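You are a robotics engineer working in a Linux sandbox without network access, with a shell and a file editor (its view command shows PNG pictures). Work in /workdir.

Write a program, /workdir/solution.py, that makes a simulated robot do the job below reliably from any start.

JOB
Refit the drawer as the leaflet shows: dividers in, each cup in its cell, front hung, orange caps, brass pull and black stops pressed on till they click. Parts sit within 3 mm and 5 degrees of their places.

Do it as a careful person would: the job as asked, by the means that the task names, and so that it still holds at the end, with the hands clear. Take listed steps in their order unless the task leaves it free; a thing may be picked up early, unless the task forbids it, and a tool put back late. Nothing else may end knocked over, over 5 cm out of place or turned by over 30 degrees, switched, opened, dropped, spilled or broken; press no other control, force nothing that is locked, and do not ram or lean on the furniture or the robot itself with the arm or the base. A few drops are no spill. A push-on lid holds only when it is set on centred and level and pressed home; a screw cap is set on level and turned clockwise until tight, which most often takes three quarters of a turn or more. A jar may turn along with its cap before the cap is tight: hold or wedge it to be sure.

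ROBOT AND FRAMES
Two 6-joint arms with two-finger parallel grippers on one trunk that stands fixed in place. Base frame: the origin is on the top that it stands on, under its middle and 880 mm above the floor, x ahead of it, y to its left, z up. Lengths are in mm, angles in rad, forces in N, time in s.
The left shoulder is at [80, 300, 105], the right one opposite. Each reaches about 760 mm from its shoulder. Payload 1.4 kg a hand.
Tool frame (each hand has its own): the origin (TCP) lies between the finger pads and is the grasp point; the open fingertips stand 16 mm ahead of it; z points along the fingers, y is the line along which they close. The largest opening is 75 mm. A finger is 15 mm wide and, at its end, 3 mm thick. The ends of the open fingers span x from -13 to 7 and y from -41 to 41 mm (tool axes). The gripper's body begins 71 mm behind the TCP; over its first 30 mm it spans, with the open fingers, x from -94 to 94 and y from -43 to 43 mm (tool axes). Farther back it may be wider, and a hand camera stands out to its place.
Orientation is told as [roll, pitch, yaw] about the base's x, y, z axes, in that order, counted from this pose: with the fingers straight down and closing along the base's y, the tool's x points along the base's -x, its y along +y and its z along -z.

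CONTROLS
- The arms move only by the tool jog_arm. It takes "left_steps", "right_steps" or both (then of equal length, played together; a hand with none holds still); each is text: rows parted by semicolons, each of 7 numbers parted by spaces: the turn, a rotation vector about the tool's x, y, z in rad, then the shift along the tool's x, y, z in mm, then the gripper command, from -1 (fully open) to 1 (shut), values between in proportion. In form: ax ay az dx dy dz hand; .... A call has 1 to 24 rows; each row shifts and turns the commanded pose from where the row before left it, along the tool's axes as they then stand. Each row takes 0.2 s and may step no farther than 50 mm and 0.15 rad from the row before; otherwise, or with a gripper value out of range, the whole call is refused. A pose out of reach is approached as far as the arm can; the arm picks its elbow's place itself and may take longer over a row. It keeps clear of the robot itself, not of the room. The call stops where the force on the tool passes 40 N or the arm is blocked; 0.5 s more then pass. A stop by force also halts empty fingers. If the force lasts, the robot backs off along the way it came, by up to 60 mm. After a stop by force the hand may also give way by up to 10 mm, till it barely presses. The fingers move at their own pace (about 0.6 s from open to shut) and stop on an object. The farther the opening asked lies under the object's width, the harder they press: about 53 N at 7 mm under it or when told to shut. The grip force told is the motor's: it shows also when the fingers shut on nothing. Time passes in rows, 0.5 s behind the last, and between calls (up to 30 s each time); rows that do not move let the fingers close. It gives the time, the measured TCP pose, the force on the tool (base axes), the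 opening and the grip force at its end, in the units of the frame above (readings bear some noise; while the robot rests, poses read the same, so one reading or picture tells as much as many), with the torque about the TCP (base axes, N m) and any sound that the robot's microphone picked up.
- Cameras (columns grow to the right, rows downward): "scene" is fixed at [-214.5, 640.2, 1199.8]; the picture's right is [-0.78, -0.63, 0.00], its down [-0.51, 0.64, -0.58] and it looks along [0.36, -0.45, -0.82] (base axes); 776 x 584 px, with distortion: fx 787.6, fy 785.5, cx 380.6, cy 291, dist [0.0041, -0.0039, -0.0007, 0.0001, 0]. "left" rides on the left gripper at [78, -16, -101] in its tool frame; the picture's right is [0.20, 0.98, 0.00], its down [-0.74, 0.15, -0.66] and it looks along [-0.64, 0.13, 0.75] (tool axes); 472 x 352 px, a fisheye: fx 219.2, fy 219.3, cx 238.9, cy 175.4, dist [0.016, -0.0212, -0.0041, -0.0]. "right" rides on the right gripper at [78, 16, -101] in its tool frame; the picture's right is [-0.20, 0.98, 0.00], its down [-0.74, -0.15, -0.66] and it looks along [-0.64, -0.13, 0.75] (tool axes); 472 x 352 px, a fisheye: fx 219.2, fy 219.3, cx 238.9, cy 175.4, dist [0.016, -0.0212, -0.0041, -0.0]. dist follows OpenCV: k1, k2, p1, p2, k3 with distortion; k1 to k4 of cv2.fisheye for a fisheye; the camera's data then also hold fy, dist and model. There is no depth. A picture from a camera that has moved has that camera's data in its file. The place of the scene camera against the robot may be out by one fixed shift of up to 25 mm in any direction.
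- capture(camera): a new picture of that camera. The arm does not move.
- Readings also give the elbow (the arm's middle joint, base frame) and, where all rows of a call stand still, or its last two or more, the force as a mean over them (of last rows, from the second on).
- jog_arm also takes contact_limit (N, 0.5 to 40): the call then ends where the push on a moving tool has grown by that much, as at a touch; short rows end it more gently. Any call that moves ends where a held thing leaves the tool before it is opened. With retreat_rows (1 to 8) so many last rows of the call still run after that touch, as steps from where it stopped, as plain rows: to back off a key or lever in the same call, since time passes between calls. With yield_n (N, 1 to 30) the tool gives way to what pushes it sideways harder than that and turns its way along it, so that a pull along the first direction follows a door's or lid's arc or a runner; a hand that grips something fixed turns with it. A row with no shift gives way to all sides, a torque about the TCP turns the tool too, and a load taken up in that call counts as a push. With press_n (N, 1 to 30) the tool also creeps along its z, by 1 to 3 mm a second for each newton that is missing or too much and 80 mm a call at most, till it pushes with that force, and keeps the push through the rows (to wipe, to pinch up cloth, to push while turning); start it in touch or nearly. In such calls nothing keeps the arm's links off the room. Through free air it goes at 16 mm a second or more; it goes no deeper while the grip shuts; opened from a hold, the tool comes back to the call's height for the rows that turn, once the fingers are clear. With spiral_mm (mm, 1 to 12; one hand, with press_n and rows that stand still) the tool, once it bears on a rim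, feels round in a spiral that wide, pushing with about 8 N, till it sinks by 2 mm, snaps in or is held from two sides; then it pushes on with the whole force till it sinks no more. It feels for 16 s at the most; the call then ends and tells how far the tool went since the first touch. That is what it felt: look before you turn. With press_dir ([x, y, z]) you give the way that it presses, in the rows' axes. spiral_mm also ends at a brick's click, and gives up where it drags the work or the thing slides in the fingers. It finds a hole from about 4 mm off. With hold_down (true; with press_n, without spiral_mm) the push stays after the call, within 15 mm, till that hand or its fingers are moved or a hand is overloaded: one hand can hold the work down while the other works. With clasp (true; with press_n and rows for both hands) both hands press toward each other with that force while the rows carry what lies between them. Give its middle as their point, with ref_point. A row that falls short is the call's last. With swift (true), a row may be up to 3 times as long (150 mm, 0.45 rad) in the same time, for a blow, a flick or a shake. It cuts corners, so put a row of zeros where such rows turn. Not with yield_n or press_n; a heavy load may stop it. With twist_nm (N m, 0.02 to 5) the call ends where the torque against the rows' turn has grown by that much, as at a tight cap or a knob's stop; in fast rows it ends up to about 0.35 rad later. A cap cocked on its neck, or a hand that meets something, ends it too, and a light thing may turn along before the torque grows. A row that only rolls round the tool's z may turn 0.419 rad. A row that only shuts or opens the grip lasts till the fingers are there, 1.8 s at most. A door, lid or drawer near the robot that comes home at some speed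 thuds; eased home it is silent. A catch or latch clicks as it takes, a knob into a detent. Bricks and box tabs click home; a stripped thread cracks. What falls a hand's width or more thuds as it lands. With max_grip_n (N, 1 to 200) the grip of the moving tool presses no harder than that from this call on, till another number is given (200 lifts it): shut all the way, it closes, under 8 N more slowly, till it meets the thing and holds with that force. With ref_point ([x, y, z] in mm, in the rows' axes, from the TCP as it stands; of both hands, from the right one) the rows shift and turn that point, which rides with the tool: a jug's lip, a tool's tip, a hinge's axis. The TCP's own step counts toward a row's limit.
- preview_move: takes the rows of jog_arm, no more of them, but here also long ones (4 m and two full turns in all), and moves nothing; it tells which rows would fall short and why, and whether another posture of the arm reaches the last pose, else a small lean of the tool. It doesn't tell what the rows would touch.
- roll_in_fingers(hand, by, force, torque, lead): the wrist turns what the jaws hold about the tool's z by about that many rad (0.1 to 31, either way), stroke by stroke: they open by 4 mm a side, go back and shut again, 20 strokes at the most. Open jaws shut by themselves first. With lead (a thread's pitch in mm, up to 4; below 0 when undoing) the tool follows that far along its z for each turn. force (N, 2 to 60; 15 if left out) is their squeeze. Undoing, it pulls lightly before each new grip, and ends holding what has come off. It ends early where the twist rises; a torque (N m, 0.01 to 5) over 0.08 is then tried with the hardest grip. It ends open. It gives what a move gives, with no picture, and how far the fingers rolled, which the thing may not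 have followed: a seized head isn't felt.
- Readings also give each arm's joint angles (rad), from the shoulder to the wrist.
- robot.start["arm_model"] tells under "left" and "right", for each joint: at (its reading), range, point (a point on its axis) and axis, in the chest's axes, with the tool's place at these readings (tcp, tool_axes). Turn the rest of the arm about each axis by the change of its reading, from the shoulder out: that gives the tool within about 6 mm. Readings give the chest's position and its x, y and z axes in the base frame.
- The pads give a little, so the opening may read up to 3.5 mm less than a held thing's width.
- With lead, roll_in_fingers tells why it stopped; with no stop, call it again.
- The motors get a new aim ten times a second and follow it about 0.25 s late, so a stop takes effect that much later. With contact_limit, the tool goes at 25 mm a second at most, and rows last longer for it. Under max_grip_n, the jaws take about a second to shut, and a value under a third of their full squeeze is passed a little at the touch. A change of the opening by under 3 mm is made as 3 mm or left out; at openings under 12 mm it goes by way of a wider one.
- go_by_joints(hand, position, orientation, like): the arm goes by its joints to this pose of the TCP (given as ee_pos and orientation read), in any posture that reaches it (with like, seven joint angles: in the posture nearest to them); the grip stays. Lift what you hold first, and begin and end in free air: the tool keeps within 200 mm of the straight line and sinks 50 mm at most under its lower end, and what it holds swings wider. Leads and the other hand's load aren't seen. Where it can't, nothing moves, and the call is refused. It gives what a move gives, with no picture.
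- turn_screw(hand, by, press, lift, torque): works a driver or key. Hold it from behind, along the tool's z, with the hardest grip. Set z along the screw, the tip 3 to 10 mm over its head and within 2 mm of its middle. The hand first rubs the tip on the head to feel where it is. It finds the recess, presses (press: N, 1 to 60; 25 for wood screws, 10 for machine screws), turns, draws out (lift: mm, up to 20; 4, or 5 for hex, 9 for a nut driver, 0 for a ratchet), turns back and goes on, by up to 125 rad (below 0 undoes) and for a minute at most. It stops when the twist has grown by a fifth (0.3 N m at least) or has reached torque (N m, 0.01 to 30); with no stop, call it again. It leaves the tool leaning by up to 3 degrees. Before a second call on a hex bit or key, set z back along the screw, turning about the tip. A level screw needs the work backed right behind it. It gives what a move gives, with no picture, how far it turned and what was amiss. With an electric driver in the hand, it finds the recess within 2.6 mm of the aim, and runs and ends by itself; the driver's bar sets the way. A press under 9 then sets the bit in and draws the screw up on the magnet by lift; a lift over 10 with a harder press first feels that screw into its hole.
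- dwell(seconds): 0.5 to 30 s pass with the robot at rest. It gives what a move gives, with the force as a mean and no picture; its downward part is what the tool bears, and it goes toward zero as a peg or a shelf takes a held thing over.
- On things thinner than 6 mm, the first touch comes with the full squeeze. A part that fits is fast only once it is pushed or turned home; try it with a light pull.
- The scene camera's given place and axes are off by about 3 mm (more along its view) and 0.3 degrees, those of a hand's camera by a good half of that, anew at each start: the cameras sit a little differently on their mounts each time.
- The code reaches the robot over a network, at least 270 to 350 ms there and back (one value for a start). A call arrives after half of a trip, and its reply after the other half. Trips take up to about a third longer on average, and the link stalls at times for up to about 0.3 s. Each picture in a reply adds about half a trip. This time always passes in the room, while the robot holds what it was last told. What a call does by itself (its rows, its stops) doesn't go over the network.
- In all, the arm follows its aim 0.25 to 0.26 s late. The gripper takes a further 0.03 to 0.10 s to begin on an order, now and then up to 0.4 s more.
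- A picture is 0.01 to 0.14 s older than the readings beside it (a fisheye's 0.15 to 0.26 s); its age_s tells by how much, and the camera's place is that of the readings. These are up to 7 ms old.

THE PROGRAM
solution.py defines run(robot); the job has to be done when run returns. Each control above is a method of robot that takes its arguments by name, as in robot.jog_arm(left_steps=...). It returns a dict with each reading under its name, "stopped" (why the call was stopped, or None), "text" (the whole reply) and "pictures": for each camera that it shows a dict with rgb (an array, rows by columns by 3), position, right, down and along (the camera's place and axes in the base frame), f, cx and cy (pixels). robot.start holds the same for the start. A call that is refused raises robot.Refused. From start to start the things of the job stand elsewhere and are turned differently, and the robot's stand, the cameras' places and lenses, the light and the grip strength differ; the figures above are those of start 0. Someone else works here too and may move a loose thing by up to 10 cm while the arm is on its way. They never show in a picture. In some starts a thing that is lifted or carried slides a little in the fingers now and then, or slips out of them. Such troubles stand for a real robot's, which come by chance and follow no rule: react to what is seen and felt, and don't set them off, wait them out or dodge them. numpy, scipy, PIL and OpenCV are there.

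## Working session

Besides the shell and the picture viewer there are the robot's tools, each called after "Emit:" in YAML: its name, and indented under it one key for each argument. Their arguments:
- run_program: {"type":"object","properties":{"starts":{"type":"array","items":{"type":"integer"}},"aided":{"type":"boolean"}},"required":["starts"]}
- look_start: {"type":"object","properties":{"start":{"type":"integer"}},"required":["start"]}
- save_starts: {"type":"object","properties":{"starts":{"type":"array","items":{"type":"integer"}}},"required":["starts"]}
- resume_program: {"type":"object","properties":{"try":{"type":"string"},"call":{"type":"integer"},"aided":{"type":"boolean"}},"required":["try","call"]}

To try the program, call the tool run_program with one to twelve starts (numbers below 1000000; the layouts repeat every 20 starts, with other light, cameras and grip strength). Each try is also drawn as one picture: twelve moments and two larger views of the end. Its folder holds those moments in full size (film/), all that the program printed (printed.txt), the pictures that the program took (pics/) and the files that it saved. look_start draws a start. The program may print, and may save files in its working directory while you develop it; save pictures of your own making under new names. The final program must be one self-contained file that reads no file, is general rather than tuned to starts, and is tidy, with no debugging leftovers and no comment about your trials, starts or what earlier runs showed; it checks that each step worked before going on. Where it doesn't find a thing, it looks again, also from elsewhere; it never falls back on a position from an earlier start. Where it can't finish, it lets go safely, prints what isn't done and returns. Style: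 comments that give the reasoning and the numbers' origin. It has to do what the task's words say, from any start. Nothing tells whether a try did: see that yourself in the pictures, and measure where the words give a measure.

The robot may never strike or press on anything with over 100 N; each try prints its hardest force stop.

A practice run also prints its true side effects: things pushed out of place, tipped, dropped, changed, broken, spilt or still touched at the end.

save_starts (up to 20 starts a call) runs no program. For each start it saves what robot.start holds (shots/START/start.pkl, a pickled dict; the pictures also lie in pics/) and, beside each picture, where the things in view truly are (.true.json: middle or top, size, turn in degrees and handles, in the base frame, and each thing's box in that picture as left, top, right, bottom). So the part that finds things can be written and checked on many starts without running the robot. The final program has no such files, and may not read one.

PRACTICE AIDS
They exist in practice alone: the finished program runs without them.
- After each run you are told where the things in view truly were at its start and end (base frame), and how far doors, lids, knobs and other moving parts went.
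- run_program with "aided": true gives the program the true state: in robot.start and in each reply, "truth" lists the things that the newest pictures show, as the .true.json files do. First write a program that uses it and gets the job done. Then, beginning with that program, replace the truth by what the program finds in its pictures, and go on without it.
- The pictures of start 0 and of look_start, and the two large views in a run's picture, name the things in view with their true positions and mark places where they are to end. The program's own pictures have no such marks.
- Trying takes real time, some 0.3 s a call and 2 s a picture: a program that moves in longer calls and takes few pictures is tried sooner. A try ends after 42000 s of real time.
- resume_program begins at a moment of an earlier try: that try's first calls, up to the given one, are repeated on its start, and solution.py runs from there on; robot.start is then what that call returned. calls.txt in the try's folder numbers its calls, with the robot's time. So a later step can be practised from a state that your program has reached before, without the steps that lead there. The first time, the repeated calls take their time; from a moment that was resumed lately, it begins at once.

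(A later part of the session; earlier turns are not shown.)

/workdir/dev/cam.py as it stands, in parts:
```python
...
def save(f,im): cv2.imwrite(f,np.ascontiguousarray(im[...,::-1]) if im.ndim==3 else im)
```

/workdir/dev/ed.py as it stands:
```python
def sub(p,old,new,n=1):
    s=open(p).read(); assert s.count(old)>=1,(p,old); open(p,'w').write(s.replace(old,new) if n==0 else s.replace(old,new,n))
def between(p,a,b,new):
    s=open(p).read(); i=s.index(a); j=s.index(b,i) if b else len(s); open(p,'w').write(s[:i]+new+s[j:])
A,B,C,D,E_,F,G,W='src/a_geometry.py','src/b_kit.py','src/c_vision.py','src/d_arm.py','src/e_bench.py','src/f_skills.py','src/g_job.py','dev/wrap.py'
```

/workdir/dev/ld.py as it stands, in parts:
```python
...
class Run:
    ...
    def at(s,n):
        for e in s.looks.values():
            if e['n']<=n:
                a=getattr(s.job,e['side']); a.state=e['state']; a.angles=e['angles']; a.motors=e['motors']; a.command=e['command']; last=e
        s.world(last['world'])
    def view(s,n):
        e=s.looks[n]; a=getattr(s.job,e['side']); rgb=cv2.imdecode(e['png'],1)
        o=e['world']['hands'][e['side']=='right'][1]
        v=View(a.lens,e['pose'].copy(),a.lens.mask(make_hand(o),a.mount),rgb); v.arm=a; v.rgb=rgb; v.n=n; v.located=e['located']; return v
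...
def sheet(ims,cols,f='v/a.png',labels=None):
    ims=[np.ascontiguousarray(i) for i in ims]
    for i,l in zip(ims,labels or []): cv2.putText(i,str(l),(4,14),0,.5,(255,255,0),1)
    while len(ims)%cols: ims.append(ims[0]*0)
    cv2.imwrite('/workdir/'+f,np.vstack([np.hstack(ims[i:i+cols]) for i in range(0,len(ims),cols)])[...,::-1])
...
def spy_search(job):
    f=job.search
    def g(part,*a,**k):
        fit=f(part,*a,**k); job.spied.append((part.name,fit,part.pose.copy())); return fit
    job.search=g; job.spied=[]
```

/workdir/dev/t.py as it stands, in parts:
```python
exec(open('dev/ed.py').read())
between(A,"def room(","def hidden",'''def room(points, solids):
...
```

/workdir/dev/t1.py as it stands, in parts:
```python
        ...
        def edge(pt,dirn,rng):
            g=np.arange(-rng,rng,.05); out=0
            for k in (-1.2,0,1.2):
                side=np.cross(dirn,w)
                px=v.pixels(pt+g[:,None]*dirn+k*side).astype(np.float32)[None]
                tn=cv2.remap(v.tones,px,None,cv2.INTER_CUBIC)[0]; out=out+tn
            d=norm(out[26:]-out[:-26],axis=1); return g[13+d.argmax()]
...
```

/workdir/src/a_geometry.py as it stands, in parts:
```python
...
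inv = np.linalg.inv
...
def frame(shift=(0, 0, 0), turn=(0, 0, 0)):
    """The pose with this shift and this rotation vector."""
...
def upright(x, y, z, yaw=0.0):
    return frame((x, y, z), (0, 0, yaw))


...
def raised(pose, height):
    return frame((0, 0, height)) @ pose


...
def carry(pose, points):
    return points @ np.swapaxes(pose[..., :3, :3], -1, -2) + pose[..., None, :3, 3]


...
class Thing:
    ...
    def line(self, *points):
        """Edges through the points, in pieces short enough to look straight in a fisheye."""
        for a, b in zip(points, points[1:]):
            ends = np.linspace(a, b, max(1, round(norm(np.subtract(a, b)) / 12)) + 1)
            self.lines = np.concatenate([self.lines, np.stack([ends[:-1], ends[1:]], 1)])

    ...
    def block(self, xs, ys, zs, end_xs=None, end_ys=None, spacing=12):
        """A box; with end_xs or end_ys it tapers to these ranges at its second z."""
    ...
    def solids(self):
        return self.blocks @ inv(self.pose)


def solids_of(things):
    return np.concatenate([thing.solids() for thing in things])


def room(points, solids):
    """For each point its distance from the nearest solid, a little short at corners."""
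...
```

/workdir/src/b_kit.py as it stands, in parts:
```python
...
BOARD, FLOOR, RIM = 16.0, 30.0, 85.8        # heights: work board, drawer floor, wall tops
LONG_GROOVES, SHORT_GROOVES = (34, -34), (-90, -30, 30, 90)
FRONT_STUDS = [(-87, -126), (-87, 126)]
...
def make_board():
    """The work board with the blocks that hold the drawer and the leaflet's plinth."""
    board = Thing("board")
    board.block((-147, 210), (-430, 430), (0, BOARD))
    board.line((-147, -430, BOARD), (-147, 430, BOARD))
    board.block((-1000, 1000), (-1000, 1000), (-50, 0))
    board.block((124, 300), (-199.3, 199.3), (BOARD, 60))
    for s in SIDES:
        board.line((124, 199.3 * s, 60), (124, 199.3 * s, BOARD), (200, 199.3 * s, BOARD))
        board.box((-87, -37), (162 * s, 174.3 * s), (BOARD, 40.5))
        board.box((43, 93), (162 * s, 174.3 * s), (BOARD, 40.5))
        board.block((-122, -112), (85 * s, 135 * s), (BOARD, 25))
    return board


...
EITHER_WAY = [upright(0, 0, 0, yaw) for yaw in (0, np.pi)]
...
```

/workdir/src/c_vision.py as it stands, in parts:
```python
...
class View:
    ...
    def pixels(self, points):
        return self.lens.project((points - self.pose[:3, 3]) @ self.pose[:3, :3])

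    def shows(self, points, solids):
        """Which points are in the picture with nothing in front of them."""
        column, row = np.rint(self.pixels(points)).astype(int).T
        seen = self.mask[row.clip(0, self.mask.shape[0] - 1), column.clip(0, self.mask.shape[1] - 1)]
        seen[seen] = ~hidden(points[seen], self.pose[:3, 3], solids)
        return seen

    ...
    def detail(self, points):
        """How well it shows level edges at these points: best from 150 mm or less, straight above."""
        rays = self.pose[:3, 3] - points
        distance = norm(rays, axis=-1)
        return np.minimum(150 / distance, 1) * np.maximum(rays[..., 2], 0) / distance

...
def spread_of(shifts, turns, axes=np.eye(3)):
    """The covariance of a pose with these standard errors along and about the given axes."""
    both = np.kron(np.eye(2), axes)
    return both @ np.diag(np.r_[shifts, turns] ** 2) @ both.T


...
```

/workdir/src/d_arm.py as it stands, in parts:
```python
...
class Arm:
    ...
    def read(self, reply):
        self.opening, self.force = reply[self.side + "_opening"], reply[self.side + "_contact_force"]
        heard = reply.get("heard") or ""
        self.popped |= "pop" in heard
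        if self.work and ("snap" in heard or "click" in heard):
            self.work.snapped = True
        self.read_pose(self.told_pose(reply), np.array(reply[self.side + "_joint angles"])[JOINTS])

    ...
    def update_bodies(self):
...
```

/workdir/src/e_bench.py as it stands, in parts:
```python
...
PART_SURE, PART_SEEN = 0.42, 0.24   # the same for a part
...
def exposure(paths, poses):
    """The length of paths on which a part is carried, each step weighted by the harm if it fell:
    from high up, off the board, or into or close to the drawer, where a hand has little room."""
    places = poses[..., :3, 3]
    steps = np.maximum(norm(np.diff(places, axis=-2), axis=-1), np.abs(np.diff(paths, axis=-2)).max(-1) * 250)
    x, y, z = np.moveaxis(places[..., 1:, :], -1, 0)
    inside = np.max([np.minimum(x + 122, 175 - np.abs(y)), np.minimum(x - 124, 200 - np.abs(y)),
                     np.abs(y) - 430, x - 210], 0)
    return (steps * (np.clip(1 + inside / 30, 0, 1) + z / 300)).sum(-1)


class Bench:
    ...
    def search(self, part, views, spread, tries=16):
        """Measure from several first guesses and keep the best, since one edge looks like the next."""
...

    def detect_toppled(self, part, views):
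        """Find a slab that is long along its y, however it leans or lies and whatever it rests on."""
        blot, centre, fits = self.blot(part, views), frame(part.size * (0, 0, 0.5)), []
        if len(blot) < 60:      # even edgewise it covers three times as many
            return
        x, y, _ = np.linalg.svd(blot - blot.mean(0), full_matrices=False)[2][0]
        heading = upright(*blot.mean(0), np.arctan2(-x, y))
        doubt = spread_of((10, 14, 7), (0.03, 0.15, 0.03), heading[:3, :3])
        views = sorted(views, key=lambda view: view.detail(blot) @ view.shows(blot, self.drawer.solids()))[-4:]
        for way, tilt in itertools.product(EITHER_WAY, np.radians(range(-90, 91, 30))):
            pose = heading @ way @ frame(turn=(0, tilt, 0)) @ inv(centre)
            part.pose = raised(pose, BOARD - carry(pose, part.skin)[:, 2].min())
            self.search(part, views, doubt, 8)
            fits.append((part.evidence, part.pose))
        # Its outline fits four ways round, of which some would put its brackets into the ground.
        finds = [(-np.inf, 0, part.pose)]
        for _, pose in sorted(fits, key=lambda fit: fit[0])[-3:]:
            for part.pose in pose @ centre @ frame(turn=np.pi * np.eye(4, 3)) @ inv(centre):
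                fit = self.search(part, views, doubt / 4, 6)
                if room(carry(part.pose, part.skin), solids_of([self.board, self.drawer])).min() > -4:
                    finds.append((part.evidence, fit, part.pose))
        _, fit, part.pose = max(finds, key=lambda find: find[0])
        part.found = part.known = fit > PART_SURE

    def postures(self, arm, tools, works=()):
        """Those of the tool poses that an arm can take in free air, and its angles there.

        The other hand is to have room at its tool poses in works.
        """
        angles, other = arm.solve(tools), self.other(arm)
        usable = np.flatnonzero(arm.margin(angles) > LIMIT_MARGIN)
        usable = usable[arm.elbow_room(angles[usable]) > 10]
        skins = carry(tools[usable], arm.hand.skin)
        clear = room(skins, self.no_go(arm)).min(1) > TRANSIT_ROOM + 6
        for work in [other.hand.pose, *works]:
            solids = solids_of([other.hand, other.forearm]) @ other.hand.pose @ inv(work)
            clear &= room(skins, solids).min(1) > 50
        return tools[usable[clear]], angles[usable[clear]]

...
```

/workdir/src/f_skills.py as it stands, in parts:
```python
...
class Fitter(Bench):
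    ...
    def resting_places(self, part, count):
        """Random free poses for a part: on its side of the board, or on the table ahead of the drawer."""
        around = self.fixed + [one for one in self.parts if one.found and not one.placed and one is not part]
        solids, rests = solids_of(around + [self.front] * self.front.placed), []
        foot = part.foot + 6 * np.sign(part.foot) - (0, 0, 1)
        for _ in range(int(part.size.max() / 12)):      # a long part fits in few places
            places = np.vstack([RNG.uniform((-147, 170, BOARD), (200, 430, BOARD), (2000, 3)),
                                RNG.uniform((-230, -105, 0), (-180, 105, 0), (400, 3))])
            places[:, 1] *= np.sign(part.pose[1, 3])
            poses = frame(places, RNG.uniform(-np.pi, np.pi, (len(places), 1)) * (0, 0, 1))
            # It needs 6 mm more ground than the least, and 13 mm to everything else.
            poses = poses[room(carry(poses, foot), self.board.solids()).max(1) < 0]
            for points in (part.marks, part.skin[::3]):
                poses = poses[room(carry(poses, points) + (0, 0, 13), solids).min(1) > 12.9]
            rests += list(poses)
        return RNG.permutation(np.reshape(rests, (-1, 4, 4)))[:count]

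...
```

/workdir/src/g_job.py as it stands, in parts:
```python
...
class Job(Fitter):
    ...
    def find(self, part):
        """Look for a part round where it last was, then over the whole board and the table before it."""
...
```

```bash
cd /workdir; cat src/a_geometry.py
```

```text
"""Refit the organiser drawer: dividers, cups, front, caps, pull and stops, in the leaflet's order.

The arms' readings are out by some millimetres and degrees, but the fits leave less than one.
So the hand cameras lay an edge model of the kit on each picture. That tells where the camera
is against the drawer, which corrects a model of the arm, and how each part stands or lies in
the hand. A part is looked at again before it is taken, aligned above its place, lowered with
a light push and checked afterward; a push fit counts only once it was heard to snap.
Lengths are in mm, angles in rad and forces in N.
"""
import itertools

import cv2
import numpy as np
from scipy.fft import fft2, ifft2
from scipy.ndimage import gaussian_filter1d, label, maximum_filter, uniform_filter1d
from scipy.spatial.transform import Rotation

inv = np.linalg.inv
norm = np.linalg.norm
RNG = np.random.default_rng(0)
SIDES = (-1, 1)
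FAST, SLOW = 160, 16    # mm/s: through free air, and close to the work


class Setback(Exception):
    """A step did not work; the caller may look again and try anew."""


TROUBLES = (Setback, ValueError)    # numpy raises the second where a fit has no solution


# ---------------------------------------------------------------- poses
# Poses are 4 x 4 matrices, and most helpers also take stacks of them.

def frame(shift=(0, 0, 0), turn=(0, 0, 0)):
    """The pose with this shift and this rotation vector."""
    shift, turn = np.broadcast_arrays(np.asarray(shift, float), np.asarray(turn, float))
    pose = np.zeros(shift.shape[:-1] + (4, 4))
    rotation = Rotation.from_rotvec(turn.reshape(-1, 3).copy())
    pose[..., :3, :3] = rotation.as_matrix().reshape(shift.shape + (3,))
    pose[..., :3, 3] = shift
    pose[..., 3, 3] = 1
    return pose


def upright(x, y, z, yaw=0.0):
    return frame((x, y, z), (0, 0, yaw))


def yaw_of(pose):
    return np.arctan2(-pose[0, 1], pose[1, 1])


def raised(pose, height):
    return frame((0, 0, height)) @ pose


def turn_of(matrix):
    return Rotation.from_matrix(matrix.reshape(-1, 3, 3)).as_rotvec().reshape(matrix.shape[:-1])


def gap(a, b):
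    """Shift and turn, in the outer frame's axes, that take pose a to pose b."""
    turn = turn_of(b[..., :3, :3] @ np.swapaxes(a[..., :3, :3], -1, -2))
    return np.concatenate([b[..., :3, 3] - a[..., :3, 3], turn], -1)


def motion(step, centre):
    """The rigid motion that turns by step[3:] about centre and shifts by step[:3]."""
    return frame(centre + step[:3], step[3:]) @ frame(-centre)


def straight(a, b, shares=None):
    """Poses on the straight way from a to b: at these shares of it, or else every 8 mm after a."""
    step = gap(a, b)
    if shares is None:
        shares = np.linspace(0, 1, int(norm(step[:3]) / 8) + 2)[1:, None]
    return frame(a[:3, 3] + shares * step[:3], shares * step[3:]) @ frame(-a[:3, 3]) @ a


def unit(vectors):
    return vectors / norm(vectors, axis=-1, keepdims=True)


def carry(pose, points):
    return points @ np.swapaxes(pose[..., :3, :3], -1, -2) + pose[..., None, :3, 3]


DOWN = frame(turn=(0, np.pi, 0))        # the tool with its fingers straight down


def hand_pose(point, yaw, tilt):
    """Fingers down, leaning about their closing line so that they point away from the camera."""
    return (frame(point, np.multiply.outer(yaw, (0, 0, 1)))
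            @ frame(turn=np.multiply.outer(tilt, (0, -1, 0))) @ DOWN)


# ---------------------------------------------------------------- things

class Thing:
    """A rigid body: edges to match in pictures, and blocks that hide and obstruct."""

    def __init__(self, name):
        self.name = name
        self.pose = np.eye(4)
        self.lines = np.zeros((0, 2, 3))    # short straight pieces of its edges
        self.posts = []                     # round uprights (ends, radius): their outline depends on the eye
        self.blocks = np.zeros((0, 6, 4))   # convex solids, six planes each
        self.corners = np.zeros((0, 8, 3))
        self.skin = np.zeros((0, 3))        # points along the blocks' edges

    def line(self, *points):
        """Edges through the points, in pieces short enough to look straight in a fisheye."""
            ends = np.linspace(a, b, max(1, round(norm(np.subtract(a, b)) / 12)) + 1)
            self.lines = np.concatenate([self.lines, np.stack([ends[:-1], ends[1:]], 1)])

    def ring(self, x, y, z, radius):
        angles = np.linspace(0, 2 * np.pi, 19 if radius > 5 else 7)
        reach = radius / np.cos(angles[1] / 2)      # so that each piece touches the circle
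        self.line(*[(x + reach * np.cos(a), y + reach * np.sin(a), z) for a in angles])

    def block(self, xs, ys, zs, end_xs=None, end_ys=None, spacing=12):
        """A box; with end_xs or end_ys it tapers to these ranges at its second z."""
        ranges = (xs, ys), (end_xs or xs, end_ys or ys)
        corners = np.array([(ranges[k][0][i], ranges[k][1][j], zs[k])
                            for i, j, k in np.ndindex(2, 2, 2)], float).reshape(2, 2, 2, 3)
        middle = corners.mean((0, 1, 2))
        planes, skin = [], [self.skin]
        for axis in range(3):
            faces = np.moveaxis(corners, axis, 0).reshape(2, 4, 3)
            for face in faces:
                normal = np.cross(face[3] - face[0], face[2] - face[1])
                normal *= np.sign(normal @ (face[0] - middle)) / norm(normal)
                planes.append([*normal, -normal @ face[0]])
            skin += [np.linspace(a, b, int(norm(a - b) / spacing) + 2) for a, b in zip(*faces)]
        self.blocks = np.concatenate([self.blocks, [planes]])
        self.corners = np.concatenate([self.corners, corners.reshape(1, 8, 3)])
        skin = np.concatenate(skin)
        self.skin = skin[np.unique(np.round(skin / 2), axis=0, return_index=True)[1]]

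    def box(self, xs, ys, zs):
        """A block with all its edges."""
        self.block(xs, ys, zs)
        for z in zs:
            self.line(*[(xs[i], ys[j], z) for i, j in ((0, 0), (0, 1), (1, 1), (1, 0), (0, 0))])
        for x, y in itertools.product(xs, ys):
            self.line((x, y, zs[0]), (x, y, zs[1]))

    def post(self, x, y, zs, radius):
        self.posts.append((np.array([(x, y, z) for z in zs]), radius))
        half = 0.7 * radius                         # a square inside the circle
        self.block((x - half, x + half), (y - half, y + half), zs)

    def edges(self, eye):
        """Its edge pieces in the kit's frame, with the posts' outlines as seen from eye."""
        eye = carry(inv(self.pose), eye[None])[0]
        pieces = [self.lines]
        for ends, radius in self.posts:
            x, y, _ = eye - ends.mean(0)
            spread = np.arccos(radius / max(np.hypot(x, y), radius))
            pieces += [[ends + (radius * np.cos(a), radius * np.sin(a), 0)]
                       for a in np.arctan2(y, x) + np.array([-spread, spread])]
        return carry(self.pose, np.concatenate(pieces))

    def solids(self):
        return self.blocks @ inv(self.pose)


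def solids_of(things):
    return np.concatenate([thing.solids() for thing in things])


def room(points, solids):
    """For each point its distance from the nearest solid, a little short at corners."""
    planes = np.swapaxes(solids, 0, 1).astype(np.float32)
    flat, nearest = points.reshape(-1, 3).astype(np.float32), []
    for some in np.array_split(flat, len(flat) // 1000 + 1):     # in batches, to spare memory
        outside = some @ planes[0, :, :3].T + planes[0, :, 3]
        for plane in planes[1:]:
            np.maximum(outside, some @ plane[:, :3].T + plane[:, 3], out=outside)
        nearest.append(outside.min(1))
    return np.concatenate(nearest).reshape(points.shape[:-1])


def hidden(points, eye, solids):
    """Which points lie behind a solid. These shrink a little, so as not to hide their own edges."""
    enter = np.zeros((len(points), len(solids)), np.float32)
    leave = np.ones_like(enter)
    for plane in np.swapaxes(solids, 0, 1):
        here = (points @ plane[:, :3].T + plane[:, 3] + 0.15).astype(np.float32)
        fall = here - (plane[:, :3] @ eye + plane[:, 3] + 0.15).astype(np.float32)
        cut = here / np.where(np.abs(fall) < 1e-6, 1e-6, fall)
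        enter = np.where(fall > -1e-6, np.maximum(enter, cut), enter)
        leave = np.where(fall > -1e-6, leave, np.minimum(leave, cut))
    return (enter < leave).any(1)
```

```bash
cd /workdir; cat > /tmp/f147.py <<'E'
exec(open('/workdir/dev/ld.py').read())
R=Run('046_start147'); job=R.job; p=job.front
def tr(P): c=carry(P,np.array([[17.5,0,46]]))[0]; return '%s yaw %.1f tilt %.1f slope %.1f'%(np.round(c+(297,0,0),1),np.degrees(np.arctan2(P[1,1],P[0,1])),np.degrees(np.arctan2(-P[2,0],P[2,2])),np.degrees(P[2,1]))
ns=[n for n in R.looks if 524<n<=757]; R.at(ns[-1])
for x in job.arms: x.angles=x.home; x.update_bodies(); x.hand.pose=raised(x.hand.pose,900)
V=[R.view(n) for n in ns]
c=np.array([[361-297,-366,40.]])
V=[v for v in V if v.located and v.detail(c)[0]>0.4 and v.shows(c,job.drawer.solids())[0]]
print([v.n for v in V])
P=frame((361-297,-366,20))@frame(turn=(0,0,np.radians(-3)))@frame(turn=(0.18,0,0))@frame(turn=(0,np.pi/2,0))@frame((-17.5,0,-46))
p.pose=P; print(tr(P))
for s in (4,2,1):
    f=job.search(p,V,spread_of([s]*3,[0.01*s]*3),6); print(f,p.evidence,tr(p.pose))
np.save('/tmp/P147.npy',p.pose)
# rectified face
ims=[]
for v in [R.view(n) for n in (528,531,534,756)]:
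    y,z=np.meshgrid(np.arange(-200,200,1/3.5),np.arange(100,-10,-1/3.5))
    pts=carry(p.pose,np.stack([0*y-9,y,z],-1).reshape(-1,3)).reshape(*y.shape,3)
    im=cv2.remap(v.rgb,v.pixels(pts).astype(np.float32),None,cv2.INTER_CUBIC)
    for yy in range(-180,181,20): cv2.line(im,(int((yy+200)*3.5),0),(int((yy+200)*3.5),12),(255,0,0),1)
    for zz in range(0,91,10): cv2.line(im,(0,int((100-zz)*3.5)),(14,int((100-zz)*3.5)),(255,0,0),1)
    ims.append(im)
    g=im.astype(float).mean(2)
    prof=g[:,int(120*3.5):int(280*3.5)].mean(1); d=np.abs(np.gradient(prof)); pk=[i for i in range(2,len(d)-2) if d[i]==d[i-2:i+3].max() and d[i]>0.8]
    print(v.n,'z',[(round(100-i/3.5,1),round(np.gradient(prof)[i],1)) for i in pk])
    prof=g[int(45*3.5):int(70*3.5)].mean(0); d=np.abs(np.gradient(prof)); pk=[i for i in range(2,len(d)-2) if d[i]==d[i-2:i+3].max() and d[i]>1.2]
    print(v.n,'y',[(round(i/3.5-200,1),round(np.gradient(prof)[i],1)) for i in pk])
sheet(ims,1)
E
OMP_NUM_THREADS=1 python3 /tmp/f147.py 2>&1 | sed 's/np.float64//g' | cut -c1-330
```

```text
[531, 572, 575, 578, 617, 620, 656, 659, 662, 706, 742, 745, 748]
[ 361. -366.   20.] yaw 87.0 tilt 90.0 slope 10.3
0.6557294965345875 348.35742394987744 [ 362.4 -365.3   19.7] yaw 86.6 tilt 89.3 slope 11.0
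0.656823613677374 348.2638876398917 [ 362.4 -365.3   19.7] yaw 86.6 tilt 89.3 slope 11.0
0.658601586586395 347.8191788995493 [ 362.4 -365.3   19.8] yaw 86.6 tilt 89.3 slope 11.0
528 z [(85.7, (1.5)), (83.7, (2.4)), (81.7, (1.8)), (62.6, (-6.5)), (58.0, (5.4)), (-0.3, (-6.1))]
528 y [(-181.1, (1.2)), (-180.0, (1.2)), (-144.9, (-3.3)), (-137.7, (2.7)), (81.1, (-2.6)), (84.6, (-2.5)), (88.9, (-2.6)), (108.0, (12.0)), (143.7, (-3.4)), (145.7, (3.4)), (179.7, (-15.4)), (197.4, (1.7))]
531 z [(84.0, (3.4)), (62.9, (-7.4)), (58.9, (6.2)), (20.6, (0.9)), (-0.3, (-7.8)), (-9.1, (-1.2))]
531 y [(-180.3, (1.4)), (-144.9, (-4.6)), (-138.9, (3.8)), (77.4, (-2.0)), (78.9, (-2.3)), (80.0, (-2.5)), (83.1, (-4.0)), (84.3, (-3.9)), (85.7, (-3.6)), (108.6, (5.0)), (109.4, (4.8)), (110.6, (3.6)), (111.7, (3.3)), (112.9, (3.0)), (114.0, (2.4)), (115.1, (3.2)), (116.0, (3.5)), (117.1, (3.0)), (118.3, (2.7)), (119.4, (2.4)),
534 z [(83.7, (3.1)), (62.6, (-7.0)), (58.3, (5.6)), (-0.3, (-6.4))]
534 y [(-179.4, (1.6)), (-144.9, (-4.1)), (-138.3, (3.3)), (119.4, (-7.3)), (127.7, (3.4)), (128.9, (4.3)), (130.3, (4.8)), (131.4, (5.0)), (143.1, (-2.0)), (145.7, (3.0)), (179.7, (-11.9)), (196.6, (1.4))]
756 z [(84.6, (7.1)), (63.4, (-12.7)), (61.4, (6.6)), (58.0, (1.7)), (23.7, (-2.5)), (20.3, (11.1)), (3.1, (-3.0)), (-1.4, (-11.4))]
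756 y [(-195.7, (1.8)), (-182.6, (2.0)), (-147.1, (-9.3)), (-142.3, (7.4)), (139.1, (-1.3)), (140.3, (-1.3)), (143.1, (-4.4)), (146.0, (9.9)), (181.1, (-7.7)), (194.0, (-1.3)), (195.1, (-1.3)), (198.0, (-1.2))]
```

View /workdir/v/a.png

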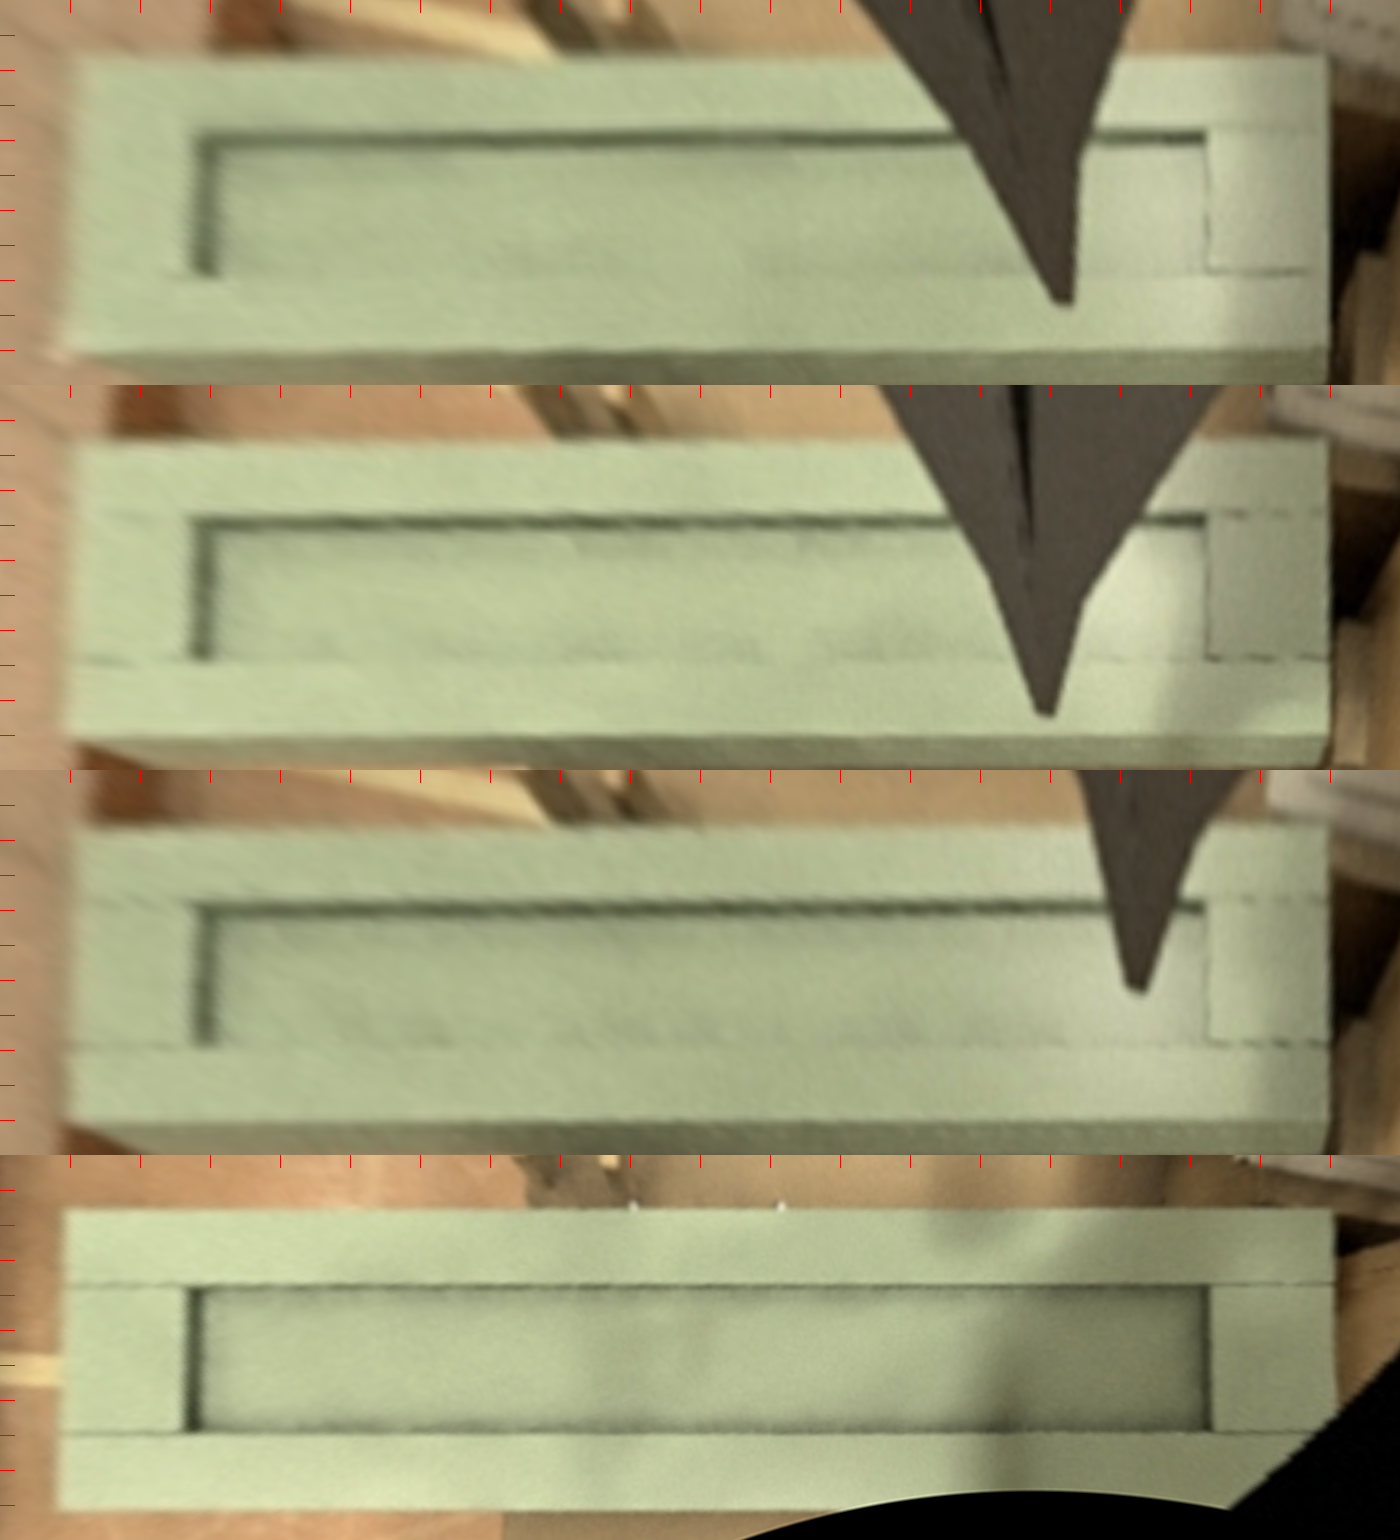

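```bash
cd /workdir; cat > /tmp/e.py <<'E'
exec(open('dev/ed.py').read())
between(E_,'    def detect_toppled(self','    def postures(self','''    def detect_toppled(self, part, views):
        """Find a slab that is long along its y, however it leans or lies and whatever it rests on."""
        blot, centre, fits = self.blot(part, views), frame(part.size * (0, 0, 0.5)), []
        if len(blot) < 60:      # even edgewise it covers three times as many
            return

        def footing(pose):
            """Its points that are over the board; one end may hang past the board's edge."""
            skin = carry(pose, part.skin)
            return skin[np.abs(skin[:, 1]) < max(BOARD_EDGE, np.abs(skin[:, 1]).min() + 1)]

        x, y, _ = np.linalg.svd(blot - blot.mean(0), full_matrices=False)[2][0]
        heading = upright(*blot.mean(0), np.arctan2(-x, y))
        doubt = spread_of((10, 18, 7), (0.05, 0.15, 0.03), heading[:3, :3])
        views = sorted(views, key=lambda view: view.detail(blot) @ view.shows(blot, self.drawer.solids()))[-4:]
        # With one bracket on the board and one past its edge, it slopes by about 0.17 rad.
        for slope, way, tilt in itertools.product((-0.17, 0, 0.17), EITHER_WAY, np.radians(range(-90, 91, 30))):
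            pose = heading @ frame(turn=(slope, 0, 0)) @ way @ frame(turn=(0, tilt, 0)) @ inv(centre)
            part.pose = raised(pose, BOARD - footing(pose)[:, 2].min())
            self.search(part, views, doubt, 8)
            fits.append((part.evidence, part.pose))
        # Its outline fits four ways round, of which some would put its brackets into the ground.
        finds = [(-np.inf, 0, part.pose)]
        for _, pose in sorted(fits, key=lambda fit: fit[0])[-3:]:
            for part.pose in pose @ centre @ frame(turn=np.pi * np.eye(4, 3)) @ inv(centre):
                fit = self.search(part, views, doubt / 4, 6)
                if room(footing(part.pose), solids_of([self.board, self.drawer])).min() > -4:
                    finds.append((part.evidence, fit, part.pose))
        _, fit, part.pose = max(finds, key=lambda find: find[0])
        part.found = part.known = fit > PART_SURE

''')
sub(B,'LONG_GROOVES, SHORT_GROOVES = (34','BOARD_EDGE = 430                            # half the board\'s width\nLONG_GROOVES, SHORT_GROOVES = (34')
sub(B,'board.block((-147, 210), (-430, 430), (0, BOARD))','board.block((-147, 210), (-BOARD_EDGE, BOARD_EDGE), (0, BOARD))')
sub(B,'board.line((-147, -430, BOARD), (-147, 430, BOARD))','board.line((-147, -BOARD_EDGE, BOARD), (-147, BOARD_EDGE, BOARD))')
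sub(E_,'np.abs(y) - 430, x - 210]','np.abs(y) - BOARD_EDGE, x - 210]')
sub(F,'(200, 430, BOARD)','(200, BOARD_EDGE, BOARD)')
E
python3 /tmp/e.py; cat dev/ed.py; cat > dev/t49.py <<'E'
exec(open('/workdir/dev/ld.py').read())
R=Run(sys.argv[1]); job=R.job; p=job.front; ims=[]; spy_search(job)
def tr(P): c=carry(P,np.array([[17.5,0,46]]))[0]; return '%s yaw %.1f tilt %.1f slope %.1f'%(np.round(c+(297,0,0),1),np.degrees(np.arctan2(P[1,1],P[0,1])),np.degrees(np.arctan2(-P[2,0],P[2,2])),np.degrees(P[2,1]))
for ab in sys.argv[2:]:
    a,b=map(int,ab.split('-')); ns=[n for n in R.looks if a<n<=b]; R.at(ns[-1])
    for x in job.arms: x.angles=x.home; x.update_bodies(); x.hand.pose=raised(x.hand.pose,900)
    V=[R.view(n) for n in ns]; t=time.time(); job.spied=[]; p.found=False; job.detect_toppled(p,V)
    print(ab,len(V),p.found,tr(p.pose),'%.0fs'%(time.time()-t),[round(float(f[1]),2) for f in job.spied[-12:]],flush=True)
E
export OMP_NUM_THREADS=1; (python3 dev/t49.py 046_start147 524-536 524-568 568-580 610-622 > /tmp/a.txt 2>&1 &) ; python3 dev/t49.py 046_start147 652-664 696-708 738-750 762-774 806-818; sleep 20; cat /tmp/a.txt
```

```text
def sub(p,old,new,n=1):
    s=open(p).read(); assert s.count(old)>=1,(p,old); open(p,'w').write(s.replace(old,new) if n==0 else s.replace(old,new,n))
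def between(p,a,b,new):
    s=open(p).read(); i=s.index(a); j=s.index(b,i) if b else len(s); open(p,'w').write(s[:i]+new+s[j:])
A,B,C,D,E_,F,G,W='src/a_geometry.py','src/b_kit.py','src/c_vision.py','src/d_arm.py','src/e_bench.py','src/f_skills.py','src/g_job.py','dev/wrap.py'
652-664 3 True [ 362.9 -365.1   19.3] yaw 86.6 tilt 89.0 slope 11.0 72s [0.5, 0.35, 0.29, 0.48, 0.48, 0.29, 0.34, 0.53, 0.67, 0.4, 0.35, 0.61]
696-708 3 True [ 362.  -365.2   19.8] yaw 86.5 tilt 89.5 slope 11.0 72s [0.63, 0.39, 0.47, 0.67, 0.67, 0.47, 0.39, 0.63, 0.67, 0.47, 0.39, 0.63]
738-750 3 True [ 362.  -365.7   20.3] yaw 86.7 tilt 89.4 slope 11.2 66s [0.37, 0.6, 0.66, 0.41, 0.47, 0.3, 0.34, 0.51, 0.66, 0.41, 0.37, 0.6]
762-774 3 True [ 362.  -365.3   19.7] yaw 86.4 tilt 89.7 slope 10.9 65s [0.48, 0.35, 0.28, 0.44, 0.29, 0.44, 0.47, 0.35, 0.58, 0.34, 0.43, 0.64]
806-818 3 True [ 362.8 -365.2   19.1] yaw 86.7 tilt 89.3 slope 11.2 59s [0.47, 0.35, 0.29, 0.44, 0.57, 0.34, 0.38, 0.61, 0.61, 0.38, 0.34, 0.57]
524-536 3 True [ 362.5 -365.1   19.3] yaw 86.4 tilt 89.4 slope 10.8 73s [0.39, 0.31, 0.37, 0.6, 0.66, 0.5, 0.39, 0.62, 0.39, 0.62, 0.66, 0.5]
524-568 11 True [ 362.3 -365.1   19.5] yaw 86.5 tilt 89.5 slope 11.0 86s [0.48, 0.66, 0.62, 0.38, 0.46, 0.3, 0.36, 0.5, 0.66, 0.48, 0.38, 0.61]
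568-580 3 True [ 363.1 -364.8   19.1] yaw 86.7 tilt 89.0 slope 11.0 58s [0.63, 0.4, 0.35, 0.56, 0.56, 0.35, 0.4, 0.63, 0.56, 0.35, 0.4, 0.63]
610-622 3 True [ 362.5 -365.1   19.5] yaw 86.5 tilt 89.4 slope 10.9 66s [0.35, 0.62, 0.67, 0.44, 0.62, 0.35, 0.44, 0.67, 0.67, 0.44, 0.36, 0.62]
```

```bash
cd /workdir; for r in 044_start144 045_start144; do grep -n "FIND front\|DETECT toppled" runs/$r/out.txt | cut -c1-150 | head -4; done; for s in 146 148 149 150 151 152 153 154 155 156 157; do echo == $s $(grep -c . runs/046_start$s/calls.txt); grep "SETBACK" runs/046_start$s/out.txt | cut -c1-210; done
```

```text
2:[529 1124s] FIND front
12:[541 1140s]  DETECT toppled True [ 296.5 -411.5   37.8] [ 3.9 67.  62.9]
22:[553 1194s] FIND front
32:[565 1209s]  DETECT toppled True [ 298.3 -412.8   35.6] [ 4.9 63.9 62.4]
2:[529 1125s] FIND front
12:[541 1141s]  DETECT toppled True [ 296.4 -411.6   37.9] [ 3.9 67.1 62.8]
44:[582 1266s] FIND front
54:[594 1281s]  DETECT toppled True [ 391.6 -383.8   25.1] [ 166.1  -89.  -175.4]
== 146 1638
[1446 1748s] SETBACK the black stop is not where it was
[1513 1883s] SETBACK the right arm stopped: stopped in row 4 (right hand): the arm was blocked (hand on something outside); the commanded pose is now the measured one
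== 148 1795
[419 860s] SETBACK the white cup is not where it was
== 149 1756
[389 812s] SETBACK the yellow cup is not where it was
[1748 2271s] SETBACK the left arm stopped: stopped in row 4 (left hand): the arm was blocked (hand on something outside); the commanded pose is now the measured one
== 150 1587
== 151 1531
[552 1094s] SETBACK the orange cap is not where it was
== 152 2436
[1399 1748s] SETBACK the right arm stopped: no reach
[1400 1750s] SETBACK the right arm stopped: no reach
[1401 1752s] SETBACK the right arm stopped: no reach
== 153 1711
== 154 1508
[1424 1963s] SETBACK the right arm stopped: no reach
[1425 1965s] SETBACK the right arm stopped: no reach
== 155 1679
[625 1244s] SETBACK the right arm stopped: no reach
[626 1245s] SETBACK the right arm stopped: no reach
[627 1246s] SETBACK the right arm stopped: no reach
== 156 1651
== 157 1649
[497 1045s] SETBACK the left arm stopped: no reach
```

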